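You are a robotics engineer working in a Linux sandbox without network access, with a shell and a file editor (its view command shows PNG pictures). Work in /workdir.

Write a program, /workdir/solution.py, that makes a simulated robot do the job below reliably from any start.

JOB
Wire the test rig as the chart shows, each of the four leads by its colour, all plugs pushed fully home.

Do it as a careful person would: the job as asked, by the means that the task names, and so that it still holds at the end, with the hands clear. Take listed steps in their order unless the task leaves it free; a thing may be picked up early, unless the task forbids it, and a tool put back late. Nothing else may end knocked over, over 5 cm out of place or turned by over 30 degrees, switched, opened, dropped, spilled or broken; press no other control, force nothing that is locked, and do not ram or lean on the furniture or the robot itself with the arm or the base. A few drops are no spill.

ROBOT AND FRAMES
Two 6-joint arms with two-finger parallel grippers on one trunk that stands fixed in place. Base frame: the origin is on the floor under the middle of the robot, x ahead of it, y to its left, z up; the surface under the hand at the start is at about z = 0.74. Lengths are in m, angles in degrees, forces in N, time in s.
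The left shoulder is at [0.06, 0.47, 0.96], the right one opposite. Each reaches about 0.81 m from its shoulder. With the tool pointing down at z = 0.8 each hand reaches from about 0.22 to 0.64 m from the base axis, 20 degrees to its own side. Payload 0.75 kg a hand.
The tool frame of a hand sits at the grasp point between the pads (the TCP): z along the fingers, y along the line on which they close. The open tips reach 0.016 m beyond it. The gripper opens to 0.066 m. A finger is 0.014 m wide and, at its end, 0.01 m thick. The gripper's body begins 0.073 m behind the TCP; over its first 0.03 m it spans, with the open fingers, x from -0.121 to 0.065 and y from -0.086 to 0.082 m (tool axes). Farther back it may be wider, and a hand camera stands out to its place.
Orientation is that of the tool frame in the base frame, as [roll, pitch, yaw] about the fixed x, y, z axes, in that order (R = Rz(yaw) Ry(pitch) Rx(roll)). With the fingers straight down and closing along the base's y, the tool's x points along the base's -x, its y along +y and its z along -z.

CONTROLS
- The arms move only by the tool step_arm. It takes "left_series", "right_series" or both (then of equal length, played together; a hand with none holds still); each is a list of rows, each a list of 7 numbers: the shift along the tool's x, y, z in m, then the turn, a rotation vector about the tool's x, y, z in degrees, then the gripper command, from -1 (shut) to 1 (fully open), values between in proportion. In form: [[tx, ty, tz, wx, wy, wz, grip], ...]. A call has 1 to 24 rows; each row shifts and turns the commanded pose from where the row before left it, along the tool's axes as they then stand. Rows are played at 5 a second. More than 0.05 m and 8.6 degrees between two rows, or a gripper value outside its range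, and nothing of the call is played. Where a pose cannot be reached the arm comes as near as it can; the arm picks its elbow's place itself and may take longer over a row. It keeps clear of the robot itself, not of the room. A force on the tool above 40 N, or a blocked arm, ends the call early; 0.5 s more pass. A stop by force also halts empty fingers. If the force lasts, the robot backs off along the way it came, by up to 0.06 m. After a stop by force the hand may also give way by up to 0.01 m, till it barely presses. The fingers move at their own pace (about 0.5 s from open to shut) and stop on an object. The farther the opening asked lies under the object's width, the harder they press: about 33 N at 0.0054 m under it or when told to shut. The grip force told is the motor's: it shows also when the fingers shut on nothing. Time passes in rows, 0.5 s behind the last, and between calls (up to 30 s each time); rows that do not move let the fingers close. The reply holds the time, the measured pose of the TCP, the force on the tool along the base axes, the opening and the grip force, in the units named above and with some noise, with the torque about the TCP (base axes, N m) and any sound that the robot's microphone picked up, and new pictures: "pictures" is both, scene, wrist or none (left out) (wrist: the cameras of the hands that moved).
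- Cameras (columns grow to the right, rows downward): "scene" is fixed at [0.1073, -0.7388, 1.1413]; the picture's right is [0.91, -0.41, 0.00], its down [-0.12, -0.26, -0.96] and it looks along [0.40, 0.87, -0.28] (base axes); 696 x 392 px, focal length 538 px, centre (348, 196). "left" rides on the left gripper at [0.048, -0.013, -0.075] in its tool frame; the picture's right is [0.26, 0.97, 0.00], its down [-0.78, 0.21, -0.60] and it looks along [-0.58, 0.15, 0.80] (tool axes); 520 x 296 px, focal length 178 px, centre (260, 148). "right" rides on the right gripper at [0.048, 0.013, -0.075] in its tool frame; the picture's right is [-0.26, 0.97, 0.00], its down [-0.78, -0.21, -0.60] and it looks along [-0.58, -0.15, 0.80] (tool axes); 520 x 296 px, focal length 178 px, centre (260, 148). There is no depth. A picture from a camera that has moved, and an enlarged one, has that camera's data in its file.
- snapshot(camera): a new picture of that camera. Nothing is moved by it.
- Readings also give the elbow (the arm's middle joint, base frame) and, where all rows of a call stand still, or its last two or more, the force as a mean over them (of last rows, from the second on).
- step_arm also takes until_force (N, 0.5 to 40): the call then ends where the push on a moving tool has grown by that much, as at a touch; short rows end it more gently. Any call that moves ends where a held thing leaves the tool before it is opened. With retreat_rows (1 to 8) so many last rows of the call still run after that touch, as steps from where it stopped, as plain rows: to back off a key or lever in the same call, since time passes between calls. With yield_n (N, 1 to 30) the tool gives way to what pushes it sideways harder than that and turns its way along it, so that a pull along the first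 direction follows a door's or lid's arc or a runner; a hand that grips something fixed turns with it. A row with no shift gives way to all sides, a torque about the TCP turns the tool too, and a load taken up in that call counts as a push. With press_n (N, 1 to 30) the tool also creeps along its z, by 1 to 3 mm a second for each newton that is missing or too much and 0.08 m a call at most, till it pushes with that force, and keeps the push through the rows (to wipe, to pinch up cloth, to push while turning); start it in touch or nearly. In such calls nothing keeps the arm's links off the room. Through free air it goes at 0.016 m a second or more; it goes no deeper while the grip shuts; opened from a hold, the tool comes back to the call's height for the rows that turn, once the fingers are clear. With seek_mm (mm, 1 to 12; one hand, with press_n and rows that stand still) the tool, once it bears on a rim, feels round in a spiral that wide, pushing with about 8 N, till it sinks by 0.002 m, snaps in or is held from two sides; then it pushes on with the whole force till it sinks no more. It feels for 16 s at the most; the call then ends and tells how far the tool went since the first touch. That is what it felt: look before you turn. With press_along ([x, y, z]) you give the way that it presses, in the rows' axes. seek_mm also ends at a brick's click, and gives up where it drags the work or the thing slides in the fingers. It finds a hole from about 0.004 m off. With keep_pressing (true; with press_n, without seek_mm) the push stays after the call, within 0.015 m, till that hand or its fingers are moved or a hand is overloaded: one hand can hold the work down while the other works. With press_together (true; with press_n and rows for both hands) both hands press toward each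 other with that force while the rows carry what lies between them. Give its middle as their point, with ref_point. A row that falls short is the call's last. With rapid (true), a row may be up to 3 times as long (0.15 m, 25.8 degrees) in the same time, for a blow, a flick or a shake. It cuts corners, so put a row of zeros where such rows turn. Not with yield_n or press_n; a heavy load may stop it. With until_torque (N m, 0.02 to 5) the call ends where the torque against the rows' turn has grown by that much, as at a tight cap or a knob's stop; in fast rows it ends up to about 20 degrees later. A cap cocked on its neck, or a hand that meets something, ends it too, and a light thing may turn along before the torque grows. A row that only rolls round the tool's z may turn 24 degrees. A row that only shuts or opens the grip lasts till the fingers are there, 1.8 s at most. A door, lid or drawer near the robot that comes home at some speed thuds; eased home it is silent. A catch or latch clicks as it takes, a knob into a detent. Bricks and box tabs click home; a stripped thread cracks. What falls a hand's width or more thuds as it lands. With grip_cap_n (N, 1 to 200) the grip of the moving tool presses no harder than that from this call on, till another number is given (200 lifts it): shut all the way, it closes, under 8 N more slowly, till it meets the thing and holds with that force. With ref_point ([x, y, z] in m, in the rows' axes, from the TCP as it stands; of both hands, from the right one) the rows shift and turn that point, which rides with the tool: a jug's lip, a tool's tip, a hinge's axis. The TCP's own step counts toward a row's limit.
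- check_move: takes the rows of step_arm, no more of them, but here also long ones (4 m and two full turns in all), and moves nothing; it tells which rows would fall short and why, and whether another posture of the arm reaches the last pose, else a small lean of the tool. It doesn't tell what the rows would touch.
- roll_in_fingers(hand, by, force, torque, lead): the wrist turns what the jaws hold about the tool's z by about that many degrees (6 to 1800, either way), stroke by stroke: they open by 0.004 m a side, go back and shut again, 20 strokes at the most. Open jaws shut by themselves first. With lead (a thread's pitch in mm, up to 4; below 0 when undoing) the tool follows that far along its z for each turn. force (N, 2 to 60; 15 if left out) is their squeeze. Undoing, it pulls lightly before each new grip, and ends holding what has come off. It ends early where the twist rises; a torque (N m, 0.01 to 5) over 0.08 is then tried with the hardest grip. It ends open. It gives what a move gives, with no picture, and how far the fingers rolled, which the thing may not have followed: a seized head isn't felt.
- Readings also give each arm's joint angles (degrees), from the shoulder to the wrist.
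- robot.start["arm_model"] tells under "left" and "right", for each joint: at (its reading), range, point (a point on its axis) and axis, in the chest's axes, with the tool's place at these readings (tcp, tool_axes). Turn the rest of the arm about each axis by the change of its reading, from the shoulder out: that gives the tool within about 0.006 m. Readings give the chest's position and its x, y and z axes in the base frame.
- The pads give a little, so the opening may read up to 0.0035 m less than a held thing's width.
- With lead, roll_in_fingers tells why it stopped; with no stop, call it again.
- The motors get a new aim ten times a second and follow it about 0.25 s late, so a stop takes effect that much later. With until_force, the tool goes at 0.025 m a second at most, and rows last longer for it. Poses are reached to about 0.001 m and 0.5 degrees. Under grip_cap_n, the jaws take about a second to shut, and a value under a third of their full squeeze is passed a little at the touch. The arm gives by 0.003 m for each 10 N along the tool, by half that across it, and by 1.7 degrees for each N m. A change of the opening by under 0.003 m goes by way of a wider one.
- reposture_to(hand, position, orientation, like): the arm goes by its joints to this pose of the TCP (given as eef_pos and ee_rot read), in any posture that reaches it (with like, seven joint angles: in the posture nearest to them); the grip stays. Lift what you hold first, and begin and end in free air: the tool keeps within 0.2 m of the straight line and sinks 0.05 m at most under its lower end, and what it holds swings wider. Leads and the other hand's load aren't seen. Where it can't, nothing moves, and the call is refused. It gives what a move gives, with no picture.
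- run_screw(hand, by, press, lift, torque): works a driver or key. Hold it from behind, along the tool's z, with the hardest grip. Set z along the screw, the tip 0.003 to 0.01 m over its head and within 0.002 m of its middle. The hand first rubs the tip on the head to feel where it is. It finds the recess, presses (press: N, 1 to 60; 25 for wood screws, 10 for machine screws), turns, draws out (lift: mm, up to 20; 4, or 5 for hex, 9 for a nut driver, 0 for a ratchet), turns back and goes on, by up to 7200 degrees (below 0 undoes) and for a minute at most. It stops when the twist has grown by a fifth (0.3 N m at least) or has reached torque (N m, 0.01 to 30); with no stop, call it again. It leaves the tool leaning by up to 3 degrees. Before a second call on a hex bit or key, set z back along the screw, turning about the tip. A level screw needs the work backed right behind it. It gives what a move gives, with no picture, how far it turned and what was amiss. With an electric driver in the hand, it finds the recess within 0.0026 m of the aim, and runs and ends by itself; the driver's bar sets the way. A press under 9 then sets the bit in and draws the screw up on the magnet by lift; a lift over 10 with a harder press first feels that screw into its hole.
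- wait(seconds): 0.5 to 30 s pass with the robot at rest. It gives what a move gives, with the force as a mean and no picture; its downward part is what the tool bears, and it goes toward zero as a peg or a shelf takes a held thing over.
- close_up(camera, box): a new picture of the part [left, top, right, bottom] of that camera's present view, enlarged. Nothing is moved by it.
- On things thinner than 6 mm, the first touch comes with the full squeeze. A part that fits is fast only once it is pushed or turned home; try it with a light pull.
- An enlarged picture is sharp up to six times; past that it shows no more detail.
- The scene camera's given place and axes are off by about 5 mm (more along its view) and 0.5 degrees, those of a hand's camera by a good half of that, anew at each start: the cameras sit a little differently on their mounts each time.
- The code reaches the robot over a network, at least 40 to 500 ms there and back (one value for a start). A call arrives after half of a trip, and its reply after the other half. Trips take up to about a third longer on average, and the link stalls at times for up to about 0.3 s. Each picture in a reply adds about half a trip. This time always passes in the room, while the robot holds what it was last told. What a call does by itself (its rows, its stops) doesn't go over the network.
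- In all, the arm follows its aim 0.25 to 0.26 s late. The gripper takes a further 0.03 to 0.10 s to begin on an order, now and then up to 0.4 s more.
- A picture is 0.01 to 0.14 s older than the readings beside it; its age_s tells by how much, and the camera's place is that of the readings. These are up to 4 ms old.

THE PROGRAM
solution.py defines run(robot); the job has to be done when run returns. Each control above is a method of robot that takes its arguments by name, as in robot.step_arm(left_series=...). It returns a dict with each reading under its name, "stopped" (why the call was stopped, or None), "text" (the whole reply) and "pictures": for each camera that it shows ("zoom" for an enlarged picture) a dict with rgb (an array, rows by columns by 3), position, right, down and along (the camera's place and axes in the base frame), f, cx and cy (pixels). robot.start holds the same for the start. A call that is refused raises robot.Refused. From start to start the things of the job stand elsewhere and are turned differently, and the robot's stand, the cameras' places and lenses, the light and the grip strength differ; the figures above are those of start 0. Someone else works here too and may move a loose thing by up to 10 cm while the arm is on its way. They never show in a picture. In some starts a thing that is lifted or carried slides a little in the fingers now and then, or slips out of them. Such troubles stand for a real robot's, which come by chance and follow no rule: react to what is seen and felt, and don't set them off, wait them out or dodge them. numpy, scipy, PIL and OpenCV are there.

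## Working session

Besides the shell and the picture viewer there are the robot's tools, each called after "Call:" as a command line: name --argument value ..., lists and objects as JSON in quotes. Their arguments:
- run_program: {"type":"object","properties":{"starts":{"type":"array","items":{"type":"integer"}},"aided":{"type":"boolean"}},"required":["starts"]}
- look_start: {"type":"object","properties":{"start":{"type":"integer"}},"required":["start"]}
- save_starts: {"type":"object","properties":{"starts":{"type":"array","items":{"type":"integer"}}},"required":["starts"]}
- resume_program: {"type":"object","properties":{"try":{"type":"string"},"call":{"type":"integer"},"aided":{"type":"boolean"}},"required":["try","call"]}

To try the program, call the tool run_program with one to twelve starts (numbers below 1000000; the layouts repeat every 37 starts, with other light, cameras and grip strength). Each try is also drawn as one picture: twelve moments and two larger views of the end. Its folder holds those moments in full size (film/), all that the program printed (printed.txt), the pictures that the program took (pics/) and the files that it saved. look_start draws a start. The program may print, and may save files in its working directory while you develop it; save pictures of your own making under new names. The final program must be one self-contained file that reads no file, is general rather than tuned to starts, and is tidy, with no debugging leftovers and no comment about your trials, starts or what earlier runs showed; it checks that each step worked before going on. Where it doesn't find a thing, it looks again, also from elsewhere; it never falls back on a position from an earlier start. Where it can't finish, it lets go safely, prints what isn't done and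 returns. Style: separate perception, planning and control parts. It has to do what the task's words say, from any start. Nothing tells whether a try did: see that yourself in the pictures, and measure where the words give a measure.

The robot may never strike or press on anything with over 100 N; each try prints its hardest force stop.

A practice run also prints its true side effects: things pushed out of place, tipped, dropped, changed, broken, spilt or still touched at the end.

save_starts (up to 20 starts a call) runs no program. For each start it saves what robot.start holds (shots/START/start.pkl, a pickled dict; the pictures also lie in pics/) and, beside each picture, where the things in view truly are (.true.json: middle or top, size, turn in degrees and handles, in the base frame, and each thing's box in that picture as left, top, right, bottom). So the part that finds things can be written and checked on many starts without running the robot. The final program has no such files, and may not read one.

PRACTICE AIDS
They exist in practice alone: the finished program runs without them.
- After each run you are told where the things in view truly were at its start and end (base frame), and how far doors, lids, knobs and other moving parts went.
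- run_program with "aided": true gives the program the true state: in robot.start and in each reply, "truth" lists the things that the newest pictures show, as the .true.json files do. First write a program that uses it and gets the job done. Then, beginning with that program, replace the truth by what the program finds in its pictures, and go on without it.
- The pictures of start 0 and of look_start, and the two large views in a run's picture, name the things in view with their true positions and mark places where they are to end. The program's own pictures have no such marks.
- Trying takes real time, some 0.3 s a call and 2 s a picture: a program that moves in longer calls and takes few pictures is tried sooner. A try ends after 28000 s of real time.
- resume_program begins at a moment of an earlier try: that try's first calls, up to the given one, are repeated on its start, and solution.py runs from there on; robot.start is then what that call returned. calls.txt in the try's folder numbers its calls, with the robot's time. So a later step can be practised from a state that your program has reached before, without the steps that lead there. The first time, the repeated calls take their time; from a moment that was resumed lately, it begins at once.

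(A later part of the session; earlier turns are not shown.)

```bash
cd /workdir; cat dev/src/l_plan.py dev/src/n_eye.py
```

```text
# ======================================================================================
# Planning: grasps, and the order of the plugs
# ======================================================================================

GRIP_BACK = 0.019
STANDOFF = 0.018
CARRY_X, CARRY_Z = -0.055, 0.084
TRAVEL_Z = 0.105
ROBOT_DECK = np.array([(-0.3, -0.6, 0), (0.19, 0.6, 0.835)])
GRIPPER_BODY = grid(np.linspace(-0.121, 0.065, 10), np.linspace(-0.086, 0.086, 9), [-0.103, -0.073])

# `handle` is the plug or the piece of cable that is gripped and `grip` the tool's pose in its
# frame. With a `place` it is laid down there, and not taken to a socket.
Grasp = namedtuple("Grasp", "ease hand handle grip place", defaults=(None,))
View = namedtuple("View", "ease hand pose")


def tip_of(kind):
    return frame((SHAPES[kind].nose * MM, 0, 0))


def levelled(pose):
    return flat(*pose[:3, 3], heading(pose))


def raised(pose, height):
    return moved(pose, (0, 0, height))


def grip_on(kind, lean, back):
    """The tool in a plug's frame, with the fingertips level with the plug's underside."""
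    height = 7 * abs(np.sin(lean)) + 16 * np.cos(lean) - SHAPES[kind].height / 2
    return frame((-GRIP_BACK - back, 0, height * MM), tool_axes(0, lean))


def side_gaps(plug):
    """How far the open fingers are to stand from a plug's left and right side."""
    return np.clip(np.array(plug.room) - 0.011, 0.0025, 0.008 if plug.kind == "cable" else 0.004)


def hover_over(plug, grip):
    return levelled(plug.pose) @ moved(grip, (-0.012, 0, 0.07))


def before_socket(name, distance):
    """A plug's pose with its tip this far in front of a socket."""
    return socket_pose(name) @ frame((-distance, 0, 0)) @ inverse(tip_of(SOCKETS[name].kind))


def plan_view(hands, x, y, height):
    """A hand, and a tool pose well within its reach from which its camera sees what lies round a place."""
    views = []
    for hand, back in product(hands, np.arange(0, 0.1, 0.01)):
        level = turn((0, -20 * DEG, 0)) @ tool_axes((-14 if hand.side == "left" else 14) * DEG, 0)
        pose = frame((x - height / 2 - back, y, height), level)
        views.append(View(min(hand.arm.margin(pose), 11 * DEG) - 2 * back - 2 * DEG * hand.parked, hand, pose))
    return max(views, key=lambda view: view.ease)


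def in_box(points, corners, margin):
    return ((points > corners.min(0) - margin) & (points < corners.max(0) + margin)).all(1).any()


def hand_is_clear(arm, pose, opening, solids, margin):
    """Whether a hand at this pose keeps off these solids, the bench and the robot's own deck."""
    shares = np.linspace(0, 1, 7)[:, None, None, None]
    fingers = carry(pose, np.concatenate([(shares * corners[:, None] + (1 - shares) * corners).reshape(-1, 3)
                                          for corners in finger_solids(opening, [FINGER[0], FINGERTIP])]))
    body = carry(pose, GRIPPER_BODY)
    return not (any(in_box(fingers, solid, margin) or in_box(body, solid, 0.008) for solid in solids)
                or body[:, 2].min() < 0.015 or in_box(carry(arm.calibration.rig, body), ROBOT_DECK, 0.005))


def plan_grasp(hands, plug, goals, solids, leans=range(5, 46, 5), backs=(0, 0.004)):
    """The best way to take a plug from where it lies through the poses `goals`, or None."""
    start, width, options = levelled(plug.pose), SHAPES[plug.kind].width * MM, []
    for hand in hands:
        for lean, back in grid(np.array(leans) * DEG, backs):
            grip = grip_on(plug.kind, lean, back)
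            poses = [hover_over(plug, grip)] + [raised(start @ grip, height) for height in (0.045, 0.03, 0.015, 0)]
            poses += [goal @ grip for goal in goals]
            margin = min(hand.arm.margin(pose) for pose in poses)
            if margin > 0:
                ease = min(margin, 12 * DEG) - 0.15 * abs(lean - 25 * DEG) - 1.5 * DEG * hand.parked
                options.append((Grasp(ease - 30 * back, hand, plug, grip), poses))
    for grasp, poses in sorted(options, key=lambda option: -option[0].ease):
        openings = [width + 0.02] + [width + 2 * side_gaps(plug).max()] * 4 + [width] * len(goals)
        if all(hand_is_clear(grasp.hand.arm, *state, solids, 0.003) for state in zip(poses, openings)):
            return grasp
    return None


def plan_entry(arm, plug, grip, solids):
    """How far ahead of the grip the fingers come down to find room, and the room that they find there."""
    def allowed(ahead):
        pose = levelled(plug.pose) @ moved(grip, (ahead, 0, 0))
        return arm.margin(pose) > 0 and hand_is_clear(arm, pose, SHAPES[plug.kind].width * MM + 0.008, solids, 0.003)

    entries = [(0.0, plug.room)] + [(ahead, room) for ahead, room in plug.room_ahead if allowed(ahead)]
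    return max(entries, key=lambda entry: min(*entry[1], 0.013) - 0.12 * entry[0])


def plan_connection(hands, plug, name, plugged):
    goals = [socket_pose(name), raised(before_socket(name, STANDOFF + 0.01), 0.02)]
    return plan_grasp(hands, plug, goals, obstacles(plugged))


def overhang(plug, name, far_y=None):
    """How much the lead from a socket would hang in the way of the fingers at a loose plug, from 0 to 1.

    The lead comes straight out, sinks to the mat and bends toward `far_y`.
    """
    x, y, _ = carry(plug.pose, (-GRIP_BACK, 0, 0))
    near_y = socket_pose(name)[1, 3]
    bent_y = near_y if far_y is None else near_y + (far_y - near_y) * ramp(x, -0.05, -0.25)
    aside = max(y - max(near_y, bent_y), min(near_y, bent_y) - y)
    return (0.3 + 0.7 * ramp(x, -0.17, -0.11)) * ramp(aside, 0.038, 0.022)


def lies_across(plug, other):
    """Whether a plug's cable crosses over that of another just behind the two plugs."""
    return apart(plug, other) < 0.03 and other.under.get(plug.colour, np.inf) < min(plug.under.get(other.colour, 1), 0.07)


def resting_places(plug, name, others, near_y):
    """The plug lying at places in front of the devices, the best for the way to its socket first."""
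    def still_across(place, other):
        return lies_across(plug, other) and (place.pose - other.pose)[1, 3] * (plug.pose - other.pose)[1, 3] > 0

    def crowding(place):
        return (sum(overhang(place, other) for other in SOCKETS if other != name)
                + 4 * sum(still_across(place, other) for other in others)
                + sum(ramp(apart(place, other, 0.1), 0.035, 0.02) + ramp(apart(other, place, 0.1), 0.035, 0.02)
                      for other in others)
                + 4 * abs(place.pose - socket_pose(name))[1, 3] + 2 * abs(place.pose - plug.pose)[1, 3]
                + abs(heading(place.pose)) + 2 * abs(place.pose[0, 3] + 0.06))

    ys = near_y + np.arange(-0.08, 0.081, 0.01)
    return sorted((plug._replace(pose=laid(x, y, yaw, plug.kind))
                   for x, y, yaw in grid([-0.04, -0.07, -0.11], ys, np.array([0, -20, 20]) * DEG)), key=crowding)


def plan_relay(takers, hands, plug, name, others, plugged):
    """A grasp for one of `takers` that lays a plug where one of `hands` can take it to its socket; or None."""
    def grasp_through(*goals):
        return plan_grasp(takers, plug, goals, obstacles(plugged), range(-15, 46, 10), (0, 0.004, 0.009))

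    for place in resting_places(plug, name, others, socket_pose(name)[1, 3])[:60] if grasp_through() else []:
        onward = plan_connection(hands, place, name, plugged)
        if onward and onward.ease > 0:
            grasp = grasp_through(place.pose, raised(place.pose, 0.04))
            if grasp:
                return grasp._replace(place=place.pose)
    return None


def plan_pull(hands, pulls, end, distance, plugged):
    """The first feasible one of `pulls`, each a piece of cable and its goal; or None.

    Pieces go first that lie free, at about this distance from the lead's end.
    """
    def awkwardness(pull):
        piece = pull[0]
        return (4 * ramp(min(piece.room), 0.018, 0.004) + 5 * sum(overhang(piece, other) for other in plugged)
                + 20 * abs(apart(piece, end) - distance))

    for piece, goal in sorted(pulls, key=awkwardness)[:160]:
        grasp = plan_grasp(hands, piece, [goal, raised(goal, 0.04)], obstacles(plugged), range(-5, 36, 10), [0])
        if grasp:
            return grasp._replace(place=goal)
    return None


def plan_drag(hands, plug, name, others, plugged):
    """A grasp on a plug's cable that pulls the plug into the open; or None."""
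    places = [place for place in resting_places(plug, name, others, plug.pose[1, 3])
              if place.pose[0, 3] < -0.06 and np.linalg.norm((place.pose - plug.pose)[:2, 3]) > 0.04]
    pulls = [(piece, place.pose @ inverse(levelled(plug.pose)) @ piece.pose) for piece in plug.cable for place in places[:8]]
    return plan_pull(hands, pulls, plug, 0.015, plugged)


def plan_tug(hands, lead, plugged):
    """A grasp that draws a lead's loose end back along the lead, whose pieces are listed from that end on; or None."""
    pulls = [(piece, frame(onward.pose[:3, 3], piece.pose[:3, :3])) for piece, onward in zip(lead[8:32], lead[20:])]
    return plan_pull(hands, pulls, lead[0], 0.09, plugged) if len(lead) > 50 else None


def pairings(seen, wanted):
    """Each loose plug with the sockets that it may go to; twin plugs keep their order from left to right."""
    pairs = []
    for plug in seen:
        names = [name for name in wanted if (COLOUR_OF[name], SOCKETS[name].kind) == plug[:2]]
        twins = [other for other in seen if other is not plug and other[:2] == plug[:2]]
        if twins and len(names) == 2:
            names = [names[int(plug.pose[1, 3] < twins[0].pose[1, 3])]]
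        pairs += [(plug, name) for name in names]
    return pairs


def choose_move(seen, wanted, plugged, failures, cleared):
    """The plug and socket to deal with next, and whether the plug is only to be laid out of the way.

    Twisted leads are parted first. Then come plugs with room and leads that lie on top, and
    no socket is filled while a plug lies under it.
    """
    def covered(plug, name):
        return [(overhang(other, name, spine(plug, 0.1)[0, 1]), other, goal) for other, goal in pairs if other is not plug]

    def cost(pair):
        plug, name = pair
        return (6 * ramp(min(plug.room), 0.013, 0.004) + 8 * (1 - plug.score) + 3 * failures[name]
                + 8 * sum(cover[0] for cover in covered(plug, name)) + 5 * (plug.colour in pinned)
                + 2 * sum(overhang(plug, other) for other in plugged)
                + 4 * abs(plug.pose - socket_pose(name))[1, 3] + 3 * socket_pose(name)[1, 3])

    pairs = pairings(seen, wanted)
    pinned = {plug.colour for plug, other in product(seen, seen) if other.colour in plug.under}
    if not pairs:
        return None
    for (plug, name), other in product(pairs, seen):
        if lies_across(plug, other) and other.colour in plug.under and name not in cleared:
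            return plug, name, True
    plug, name = min(pairs, key=cost)
    for _, other, goal in covered(plug, name):
        if overhang(other, name) > 0.6 and goal not in cleared:
            return other, goal, True
    return plug, name, False
# ======================================================================================
# Control: the camera on a hand
# ======================================================================================

class Eye:
    """Takes a hand's pictures and keeps its arm's calibration true by them."""

    REACHES = (0.05, 0.04, 0.03, 0.02, 0.012, 0.007, 0.004)

    def __init__(self, arm):
        picture = Picture(arm.robot.start["pictures"][arm.side])
        self.arm, self.gains, self.located = arm, 1.0, False
        self.size, self.focal, self.centre = picture.size, picture.focal, picture.centre
        self.mount, self.mount_known = inverse(arm.reading) @ picture.given_pose, False
        self.find_mount(picture)

    @property
    def pose(self):
        return self.arm.pose @ self.mount

    def find_mount(self, picture):
        fit = fit_mount(picture, self.mount, self.arm.opening)
        if fit.share > 0.7:
            self.mount, self.mount_known = inverse(fit.pose), True

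    def mask(self, picture, on_tool=(), in_rig=(), margin=0.012):
        solids = [carry(inverse(self.mount), solid) for solid in on_tool]
        picture.hide(solids + [carry(inverse(self.pose), solid) for solid in in_rig], margin)

    def close(self, point, zoom):
        """An enlarged picture round a point of the rig's frame."""
        point, half = carry(inverse(self.pose), point), self.size / zoom / 2
        middle = np.clip(point[:2] / point[2] * self.focal + self.centre, half, self.size - half)
        box = np.round(np.r_[middle - half, middle + half]).astype(int).tolist()
        return Picture(self.arm.call("close_up", camera=self.arm.side, box=box)["pictures"]["zoom"], self.gains)

    def look(self, carried=()):
        """Take a picture and correct the arm's calibration by it. Returns whether the rig showed."""
        self.arm.play([self.arm.aim], pictures="wrist")
        picture = Picture(self.arm.reply["pictures"][self.arm.side], self.gains)
        if not self.mount_known and self.arm.opening > 0.05:
            self.find_mount(picture)
        on_tool = finger_solids(self.arm.opening) + list(carried)
        found = self.located and self.locate(picture, on_tool, False) or self.locate(picture, on_tool, True)
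        self.located |= found
        mat = mat_colour(picture, self.pose)
        if mat is not None:
            self.gains = self.gains * MAT / mat
        return found

    def search_rig(self):
        """The rig's pose in the base frame, with nothing known of it before; or None."""
        arm, before = self.arm, self.arm.calibration
        picture = Picture(arm.call("snapshot", camera=arm.side)["pictures"][arm.side])
        self.mask(picture, finger_solids(arm.opening))
        rig = guess_rig(picture)
        arm.calibration = Calibration(arm.kinematics, rig, rough=True)
        found = self.locate(picture, finger_solids(arm.opening), True)
        arm.calibration = before
        return rig if found else None

    def locate(self, picture, on_tool, search):
        """Fit the rig to a picture, or to an enlarged one if that is too soft, and take in what that tells."""
        def fit_rig(picture, reaches, start):
            return fit_pose(picture, lambda *_: RIG_MARKS, pivot, guess, doubt, reaches, start)

        arm, guess, start = self.arm, inverse(self.pose), None
        pivot, doubt = guess @ frame(arm.pose[:3, 3]), arm.calibration.uncertainty(arm.reading)
        self.mask(picture, on_tool)
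        if search:
            turns = grid(*[np.arange(-9, 9.1, 1.5) * DEG] * 3)
            poses = np.array([pivot @ frame(rotation=turn(vector)) @ inverse(pivot) @ guess for vector in turns])
            start = poses[edge_scores(picture, poses, RIG_MARKS, 2.5).argmax()]
        fit = fit_rig(picture, self.REACHES, start)
        if 0.35 < fit.share < 0.8 and fit.count > 30:
            shown = picture.shows(picture.project(carry(fit.pose, RIG_MARKS.point)))
            enlarged = self.close(np.median(RIG_MARKS.point[shown], 0), 2)
            self.mask(enlarged, on_tool)
            fit = max(fit, fit_rig(enlarged, self.REACHES[2:], fit.pose), key=lambda fit: fit.count)
        found = fit.share > 0.55 and fit.count > 50
        if found:
            arm.calibration.update(arm.reading, inverse(self.mount @ fit.pose), fit.covariance)
        return found

    def loose_plugs(self, picture, names, plugged, near=None):
        self.mask(picture, finger_solids(self.arm.opening), obstacles(plugged), 0.006)
        return find_plugs(picture, self.pose, names, near)

    def lead_from(self, name):
        picture = self.close(socket_pose(name)[:3, 3] * (0, 1, 0) - (0.14, 0, 0), 1.3)
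        self.mask(picture, finger_solids(self.arm.opening), DEVICE_SOLIDS, 0.006)
        return trace_lead(picture, self.pose, name)

    def held_pose(self, plug):
        """The pose on the tool of a plug that was last known to be held as `plug`, or None."""
        picture = self.close((self.arm.pose @ plug.pose @ middle_of(plug.kind))[:3, 3], 3)
        nearer_finger = finger_solids(self.arm.opening)[int(self.mount[1, 3] < 0)::2]
        self.mask(picture, nearer_finger, margin=0.002)
        fits = [fit_held(picture, inverse(self.mount) @ plug.pose, plug.kind, plug.colour, False)]
        if fits[0].share < 0.85:
            fits.append(fit_held(picture, inverse(self.mount) @ plug.pose, plug.kind, plug.colour, True))
        best = max(fits, key=lambda fit: fit.share)
        return self.mount @ best.pose if best.share > 0.6 else None

    def gaps(self, names):
        """How far the plugs in these neighbouring sockets stand out from home; None for an empty socket."""
        picture = self.close(np.mean([socket_pose(name)[:3, 3] for name in names], 0) - (0.015, 0, 0), 3)
        self.mask(picture, finger_solids(self.arm.opening), margin=0.004)
        return {name: fit_seated(picture, self.pose, name) for name in names}
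```

```bash
cd /workdir; cat dev/src/a_geometry.py dev/src/b_models.py dev/src/c_fit.py
```

```text
"""Wire the test rig: pick up each plug, steer it to its socket by sight and push it home.

Parts: geometry, models of the things, perception, planning, control, and the job itself.
Lengths are in metres and angles in radians unless a name or comment says otherwise.
"""
from collections import Counter, namedtuple
from itertools import product

import cv2
import numpy as np
from scipy.spatial.transform import Rotation

MM = 1e-3
DEG = np.pi / 180
HANDS = ("left", "right")


# ======================================================================================
# Geometry
# ======================================================================================

def turn(vector):
    """Rotation matrix of a rotation vector."""
    return cv2.Rodrigues(np.array(vector, float))[0]


def turn_vector(matrix):
    return Rotation.from_matrix(matrix[:3, :3]).as_rotvec()


def frame(position=(0, 0, 0), rotation=np.eye(3)):
    pose = np.eye(4)
    pose[:3, :3], pose[:3, 3] = rotation, position
    return pose


def square_frame(position, rotation):
    """A frame whose axes are put exactly at right angles."""
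    return frame(position, Rotation.from_matrix(rotation).as_matrix())


def inverse(pose):
    return frame(-pose[:3, :3].T @ pose[:3, 3], pose[:3, :3].T)


def carry(pose, points):
    """Points given in a frame, expressed in that frame's parent."""
    return np.asarray(points) @ pose[:3, :3].T + pose[:3, 3]


def nudge(step):
    """Frame of a six-vector: shift, then rotation vector."""
    return frame(step[:3], turn(step[3:]))


def gap(target, pose):
    """Six-vector from a pose to a target, along the parent's axes."""
    return np.r_[target[:3, 3] - pose[:3, 3], turn_vector(target[:3, :3] @ pose[:3, :3].T)]


def moved(pose, step):
    """A pose shifted and turned about its own origin, along the parent's axes."""
    step = np.r_[step, 0, 0, 0]
    return frame(pose[:3, 3] + step[:3], turn(step[3:6]) @ pose[:3, :3])


def flat(x, y, z, yaw):
    return frame((x, y, z), turn((0, 0, yaw)))


def heading(pose):
    return np.arctan2(pose[1, 0], pose[0, 0])


def wrap(angle):
    return (angle + np.pi) % (2 * np.pi) - np.pi


def unit(vectors):
    return vectors / (np.linalg.norm(vectors, axis=-1, keepdims=True) + 1e-12)


def spread(mm, degrees):
    """Six-vector of standard deviations."""
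    return np.r_[np.broadcast_to(mm, 3) * MM, np.broadcast_to(degrees, 3) * DEG]


def grid(*axes):
    return np.stack(np.meshgrid(*axes, indexing="ij"), -1).reshape(-1, len(axes))
# ======================================================================================
# Models of the things (sizes in mm)
# ======================================================================================

# The rig's frame lies on the bench under the middle of the supply's front: x into the
# devices, y to the left, z up. A plug's frame lies in its shoulder, x along its nose.
BENCH_Z = 0.74
SOCKET_Z = 40
Device = namedtuple("Device", "y width height depth")
DEVICES = {"jig": Device(145, 84, 56, 99), "supply": Device(0, 130, 66, 127),
           "meter": Device(-146, 84, 56, 65), "phone": Device(-275, 64, 45, 139)}
Socket = namedtuple("Socket", "device y kind")
SOCKETS = {"BOOT JIG +": Socket("jig", 20, "banana"), "BOOT JIG -": Socket("jig", -20, "banana"),
           "DC SUPPLY +": Socket("supply", 44, "banana"), "DC SUPPLY -": Socket("supply", 4, "banana"),
           "DC SUPPLY USB": Socket("supply", -40, "wide"), "METER IN": Socket("meter", 20, "narrow"),
           "METER OUT": Socket("meter", -20, "wide"), "PHONE PORT": Socket("phone", 0, "narrow")}
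CHART = {"red": ("BOOT JIG +", "DC SUPPLY +"), "black": ("BOOT JIG -", "DC SUPPLY -"),
         "white": ("DC SUPPLY USB", "METER IN"), "orange": ("METER OUT", "PHONE PORT")}
COLOUR_OF = {name: colour for colour, names in CHART.items() for name in names}

DEVICE_SOLIDS = [grid([0, depth], [y - width / 2, y + width / 2], [0, height]) * MM
                 for y, width, height, depth in DEVICES.values()]

# Printed strokes under a socket, by the last word of its name: y0, z0, y1, z1.
STROKES = {
    "+": [(0, 20.5, 0, 23), (0, 26, 0, 28.5), (1.5, 24.5, 4, 24.5), (-1.5, 24.5, -4, 24.5)],
    "-": [(-4.8, 23.8, 4.8, 23.8)],
    "USB": [(12.2, 22, 12.2, 28), (6.2, 22, 6.2, 28), (-6, 20, -6, 28), (10.3, 20.1, 8.1, 20.1),
            (1.5, 27.7, -1.5, 27.7), (1.5, 20.2, -1.5, 20.2), (-7.5, 27.7, -10, 27.7), (-7.5, 20.2, -10, 20.2)],
    "IN": [(5.1, 19.5, 5.1, 28), (1.4, 19.5, 1.4, 24), (-5, 23.5, -5, 28), (0.2, 27, -3.8, 20.5)],
    "OUT": [(12.4, 22, 12.4, 25.5), (5.4, 22, 5.4, 25.5), (2.2, 22, 2.2, 28), (-3.8, 22, -3.8, 26),
            (-9.5, 19.5, -9.5, 26), (10, 27.6, 8, 27.6), (10, 19.8, 8, 19.8), (0.3, 19.8, -1.9, 19.8),
            (-6.5, 27.4, -8, 27.4), (-11, 27.4, -13, 27.4)],
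    "PORT": []}
OUTLINES = {"wide": (14.0, 6.35), "narrow": (10.2, 4.35)}
RING_RADII = (7.7, 2.8)

Shape = namedtuple("Shape", "length width height corner nose nose_width nose_height")
SHAPES = {"wide": Shape(26.1, 16.1, 8.05, 2.4, 9, 12, 4.5), "narrow": Shape(24.3, 12.25, 6.65, 2.4, 6.5, 8.2, 2.6),
          "banana": Shape(28, 9.3, 9.3, 2.7, 15, 3.7, 3.7), "cable": Shape(30, 4.6, 4.4, 2.2, 2, 4, 4)}
SLEEVE = 8

# Marks are points on edges and printed lines. Across an edge the colour, weighted by
# `tint`, rises toward `side`; a line of the given `width` stands out by that colour.
# With the tint ANY every change of colour counts.
Marks = namedtuple("Marks", "point along side tint width")
BRIGHT, METAL, ANY = (0.3, 0.35, 0.35), (0, -0.5, -0.5), (0, 0, 0)


def pick(marks, chosen):
    return Marks(*(column[chosen] for column in marks))


def joined(parts):
    return Marks(*(np.concatenate(column) for column in zip(*parts)))


def edge(start, end, side, tint=BRIGHT, width=0.0, pitch=3.0):
    start, end = np.array(start, float), np.array(end, float)
    count = max(2, int(np.linalg.norm(end - start) / pitch))
    share = (np.arange(count)[:, None] + 0.5) / count
    return Marks((start + share * (end - start)) * MM,
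                 *(np.tile(np.array(v, float), (count, 1)) for v in (unit(end - start), side, tint)),
                 np.full(count, width * MM))


def stroke(y0, z0, y1, z1, width):
    return edge((0, y0, z0), (0, y1, z1), unit(np.array([0, z0 - z1, y1 - y0], float)), width=width, pitch=1.5)


def socket_pose(name):
    socket = SOCKETS[name]
    return frame(np.array([0, DEVICES[socket.device].y + socket.y, SOCKET_Z]) * MM)


def socket_marks(name):
    y, kind = socket_pose(name)[1, 3] / MM, SOCKETS[name].kind
    parts = [stroke(y + y0, z0, y + y1, z1, 2.1) for y0, z0, y1, z1 in STROKES[name.split()[-1]]]
    if kind == "banana":
        for radius in RING_RADII:
            ends = np.linspace(0, 2 * np.pi, int(3 + 2 * radius))
            ys, zs = y + 1.01 * radius * np.cos(ends), SOCKET_Z + 1.01 * radius * np.sin(ends)
            parts += [stroke(ys[i], zs[i], ys[i + 1], zs[i + 1], 0.8) for i in range(len(ends) - 1)]
    else:
        w, h = np.array(OUTLINES[kind]) / 2
        for sign in (-1, 1):
            parts.append(stroke(y - w + 1, SOCKET_Z + sign * h, y + w - 1, SOCKET_Z + sign * h, 0.8))
            parts.append(stroke(y + sign * w, SOCKET_Z - h + 1, y + sign * w, SOCKET_Z + h - 1, 0.8))
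    return parts


def device_marks(name):
    y, width, height, _ = DEVICES[name]
    if name == "phone":
        pink = (-0.8, 0.8, 0)
        parts = [edge((1.5, y - 25, 44.8), (1.5, y + 25, 44.8), (0, 0, 1), pink),
                 edge((0.6, y - 25, 35.6), (0.6, y + 25, 35.6), (0, 0, -1), pink),
                 edge((0.7, y - 25, 3.2), (0.7, y + 25, 3.2), (0, 0, -1))]
        for sign in (-1, 1):
            parts += [edge((1, y + sign * 25.5, 4), (1, y + sign * 25.5, 30), (0, sign, 0)),
                      edge((6, y + sign * 28, 0), (6, y + sign * 45, 0), (0, 0, -1), (-0.5, 1, 0))]
        return parts
    tint = {"jig": (0, 0.3, 0.7), "supply": BRIGHT, "meter": (0.4, 0.6, 0)}[name]
    left, right = y + width / 2, y - width / 2
    return [edge((0, left, height), (0, right, height), (0, 0, 1), tint),
            edge((0, left, 0), (0, right, 0), (0, 0, -1)),
            edge((0, left, 0), (0, left, height), (0, 1, 0), tint),
            edge((0, right, 0), (0, right, height), (0, -1, 0), tint)]


def rig_marks(devices=tuple(DEVICES)):
    return joined([part for name in devices for part in device_marks(name)]
                  + [part for name, socket in SOCKETS.items() if socket.device in devices
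                     for part in socket_marks(name)])


RIG_MARKS = rig_marks()

# Colour weights that rise from a lead's colour to the mat, its shadows and the dark panels.
TINTS = {"red": (-0.8, 0.8, 0), "orange": (-0.6, 0.1, 0.6), "white": (-1, 1.2, -0.6), "black": (0.1, 0.6, 0.1)}
MAT = np.array([160.0, 195.0, 168.0])


def section(x, width, height, corner, facets=1):
    """Corners of a cross-section: a rectangle whose corners are cut in so many facets."""
    angles = np.linspace(0, np.pi / 2, facets + 1)
    quarter = np.array([width, height]) / 2 + corner * (np.c_[np.cos(angles), np.sin(angles)] - 1)
    return np.array([(x, sy * y, sz * z) for sy in (-1, 1) for sz in (-1, 1) for y, z in quarter]) * MM


def plug_solids(kind):
    """Corners of a plug's body, nose and cable sleeve."""
    length, width, height, corner, nose, nose_width, nose_height = SHAPES[kind]
    facets, nose_corner = (1, 1.1) if kind == "banana" else (2, 0.1)
    return (np.r_[section(-length + 0.15, width, height, corner, facets), section(-0.15, width, height, corner, facets)],
            np.r_[section(0, nose_width, nose_height, nose_corner), section(nose - 1.4, nose_width, nose_height, nose_corner),
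                  section(nose, nose_width - 1.3, nose_height - 1.3, 0.6 * nose_corner)],
            np.r_[section(-length, 5.6, 5.6, 2.8, 2), section(-length - SLEEVE, 4.6, 4.6, 2.3, 2)])


PLUG_SOLIDS = {kind: plug_solids(kind) for kind in SHAPES}


def obstacles(plugged):
    """The devices, and the plugs that sit in these sockets."""
    return DEVICE_SOLIDS + [carry(socket_pose(name), np.concatenate(PLUG_SOLIDS[SOCKETS[name].kind]))
                            for name in plugged]


# A finger as convex solids in the tool's frame, y counted outward from its gripping edge.
FINGER = [np.array(corners) * MM for corners in (
    [(-1.6, 0, 15.3), (8.9, 0, 15.3), (-30.6, 8.3, -60), (-30.6, 25, -60), (15.6, 4.4, -25), (15.6, 21.7, -25)],
    [(x, y, z) for y in (7, 27.5)
     for x, z in ((22, -58), (27, -52), (27, -46), (22, -40), (17, -39), (-7, -35), (-7, -65))],
    [(x, y, z) for x, z, outer in ((25, -70, 23.5), (17, -49, 27.5), (-17, -70, 23.5)) for y in (8, outer)])]
FINGERTIP = grid([-7, 7], [0, 10], [-10, 16]) * MM


def finger_solids(opening, parts=FINGER):
    return [(corners + (0, opening / 2, 0)) * (1, side, 1) for corners in parts for side in (1, -1)]
# ======================================================================================
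# Perception: pictures, and fitting a model's edges to them
# ======================================================================================

class Picture:
    """A colour-balanced picture. Points are given in the camera's frame."""

    def __init__(self, data, gains=1.0):
        self.rgb = (np.asarray(data["rgb"], np.float32) * gains).astype(np.float32)
        self.focal, self.centre = data["f"], np.array([data["cx"], data["cy"]])
        self.given_pose = square_frame(data["position"], np.array([data["right"], data["down"], data["along"]]).T)
        self.size = np.array(self.rgb.shape[1::-1])
        self.hidden = np.zeros(self.rgb.shape[:2], np.float32)

    def project(self, points):
        return points[..., :2] / np.maximum(points[..., 2:], 1e-3) * self.focal + self.centre

    def outline(self, points):
        return cv2.convexHull(np.round(self.project(points).clip(-9999, 9999) - 0.5).astype(np.int32))

    def hide(self, solids, margin):
        """Set aside what lies behind these convex solids."""
        self.hidden[:] = 0
        for corners in solids:
            outline = self.outline(corners)
            cv2.fillConvexPoly(self.hidden, outline, 1)
            cv2.polylines(self.hidden, [outline], True, 1, max(1, int(2 * margin * self.focal)))

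    def shows(self, pixels):
        return sample(self.hidden, pixels, 1) < 0.01


def sample(image, pixels, outside=0):
    """Bilinear values of an image at pixel places of any shape."""
    places = np.asarray(pixels, np.float32).reshape(-1, 2) - 0.5
    count = len(places)
    places = np.concatenate([places, np.zeros((1024 - count % 1024, 2), np.float32)]).reshape(-1, 1024, 2)
    values = cv2.remap(image, places, None, cv2.INTER_LINEAR, borderValue=(outside,) * 4)
    return values.reshape(-1, *image.shape[2:])[:count].reshape(pixels.shape[:-1] + image.shape[2:])


def mark_pixels(picture, pose, marks):
    """Pixel, unit normal and half width in the picture of each mark of a model at `pose`."""
    pixels = picture.project(carry(pose, marks.point))
    along = unit(picture.project(carry(pose, marks.point + 1e-5 * marks.along)) - pixels)
    normal = along[:, ::-1] * (1, -1)
    scale = ((picture.project(carry(pose, marks.point + 1e-5 * marks.side)) - pixels) * normal).sum(1) / 1e-5
    return pixels, normal * np.where(scale < 0, -1, 1)[:, None], np.abs(scale) * marks.width / 2


def find_marks(picture, pose, marks, reach):
    """Search across each mark for its edge. Returns the marks in view, their pixels, normals and weights."""
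    pixels, normal, half = mark_pixels(picture, pose, marks)
    seen = picture.shows(pixels + 2 * normal) & picture.shows(pixels - 2 * normal)
    narrow_search = reach <= np.maximum(2.5, 2.2 * MM * picture.focal / carry(pose, marks.point)[:, 2])
    seen &= (marks.width == 0) | (half > 0.15) & narrow_search
    marks, pixels, normal, half = pick(marks, seen), pixels[seen], normal[seen], np.maximum(half[seen], 1)
    step = max(0.5, reach / 16)
    offsets = np.arange(-reach - step, reach + 1.5 * step, step)
    smooth = cv2.GaussianBlur(picture.rgb, (0, 0), 0.6)
    along = normal[:, None, ::-1] * (1, -1)

    def colour(shift):
        places = pixels[:, None] + (offsets + shift)[..., None] * normal[:, None]
        return sum(sample(smooth, places + k * along, np.nan) for k in (-1, 0, 1)) / 3

    def rise(shift):
        change = colour(shift + 1) - colour(shift - 1)
        return np.where(marks.tint.any(1)[:, None], (change * marks.tint[:, None]).sum(-1), np.abs(change).mean(-1))

    up, down = rise(-half[:, None]), -rise(half[:, None])
    response = np.where(marks.width[:, None] > 0, up + down - 0.6 * np.abs(up - down), rise(0))
    response = np.nan_to_num(response) * picture.shows(pixels[:, None] + offsets[:, None] * normal[:, None])
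    inner = response[:, 1:-1]
    peaks = np.where((inner >= response[:, :-2]) & (inner > response[:, 2:]), inner.clip(0), 0)
    best = (np.sqrt(peaks) * (1 - 0.5 * (offsets[1:-1] / reach) ** 2)).argmax(1)
    rows = np.arange(len(best))
    before, top, after = (response[rows, best + k] for k in range(3))
    offset = offsets[best + 1] + step * np.clip(0.5 * (before - after) / (before - 2 * top + after - 1e-6), -1, 1)
    return marks, pixels + offset[:, None] * normal, normal, np.clip((peaks[rows, best] - 4) / 12, 0, 1)


Fit = namedtuple("Fit", "pose share count covariance")


def fit_pose(picture, model, pivot, guess, doubt, reaches, start=None):
    """Pose of a model in the camera's frame.

    The model may differ from `guess` by shifts and turns in the frame `pivot`; `doubt` is
    their spread or covariance. `model(picture, pose)` gives its marks, `reaches` the search
    widths as angles.
    """
    base = inverse(pivot) @ guess
    change = np.eye(4) if start is None else inverse(pivot) @ start @ inverse(base)
    prior = np.linalg.inv(doubt if doubt.ndim == 2 else np.diag(doubt ** 2))
    noise = 0.8 + picture.focal / 500
    for reach in reaches:
        pose, pixels = pivot @ change @ base, max(2.0, reach * picture.focal)
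        marks, target, normal, weight = find_marks(picture, pose, model(picture, pose), pixels)
        for _ in range(4):
            local = carry(change @ base, marks.point)
            points = carry(pivot, local)
            miss = ((target - picture.project(points)) * normal).sum(1)
            slope = np.c_[normal, -(normal * points[:, :2]).sum(1) / points[:, 2]]
            slope = slope * picture.focal / points[:, 2:] @ pivot[:3, :3]
            rows = np.c_[slope, np.cross(local - change[:3, 3], slope)]
            trust = weight / (1 + (miss / (0.3 * pixels)) ** 2) ** 2 / max(noise, 0.5 * pixels) ** 2
            matrix = prior + rows.T * trust @ rows
            change = moved(change, np.linalg.solve(matrix, rows.T * trust @ miss - prior @ gap(change, np.eye(4))))
    pose, matched = pivot @ change @ base, ((np.abs(miss) < 0.8 * noise) & (weight > 0.2)).sum()
    return Fit(square_frame(pose[:3, 3], pose[:3, :3]), matched / max(len(miss), 1), matched, np.linalg.inv(matrix))


def edge_scores(picture, poses, marks, blur):
    """How well the step edges among the marks agree with the picture, for each of many poses."""
    marks = pick(marks, marks.width == 0)
    smooth = cv2.GaussianBlur(picture.rgb, (0, 0), blur)
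    normal = mark_pixels(picture, poses[len(poses) // 2], marks)[1] * 1.5 * blur
    scores = []
    for chunk in np.array_split(poses, 1 + len(poses) // 400):
        pixels = picture.project(marks.point @ chunk[:, :3, :3].transpose(0, 2, 1) + chunk[:, None, :3, 3])
        inner, outer = ((sample(smooth, pixels + sign * normal, np.nan) * marks.tint).sum(-1) for sign in (-1, 1))
        contrast = np.nan_to_num((outer - inner) / (np.abs(outer) + np.abs(inner) + 30)).clip(-0.35, 0.35)
        scores.append((contrast * picture.shows(pixels)).mean(1) / 0.35)
    return np.concatenate(scores)


def guess_rig(picture):
    """The pose on the bench, in the base frame, at which the rig agrees best with a picture."""
    places = grid(np.arange(0.36, 0.68, 0.005), np.arange(-0.2, 0.42, 0.008), np.arange(-8, 9, 4) * DEG)
    poses = np.array([flat(x, y, BENCH_Z, yaw) for x, y, yaw in places])
    scores = edge_scores(picture, inverse(picture.given_pose) @ poses, pick(RIG_MARKS, slice(0, None, 3)), 2.0)
    return poses[scores.argmax()]


def find_rig(picture):
    """The rig's pose in the base frame from the scene camera, or None."""
    guess = inverse(picture.given_pose) @ guess_rig(picture)
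    fit = fit_pose(picture, lambda *_: RIG_MARKS, guess, guess, spread((15, 15, 6), (0.5, 0.5, 4)),
                   (0.012, 0.008, 0.005, 0.003))
    rig = picture.given_pose @ fit.pose
    return flat(rig[0, 3], rig[1, 3], BENCH_Z, heading(rig)) if fit.share > 0.3 else None
```

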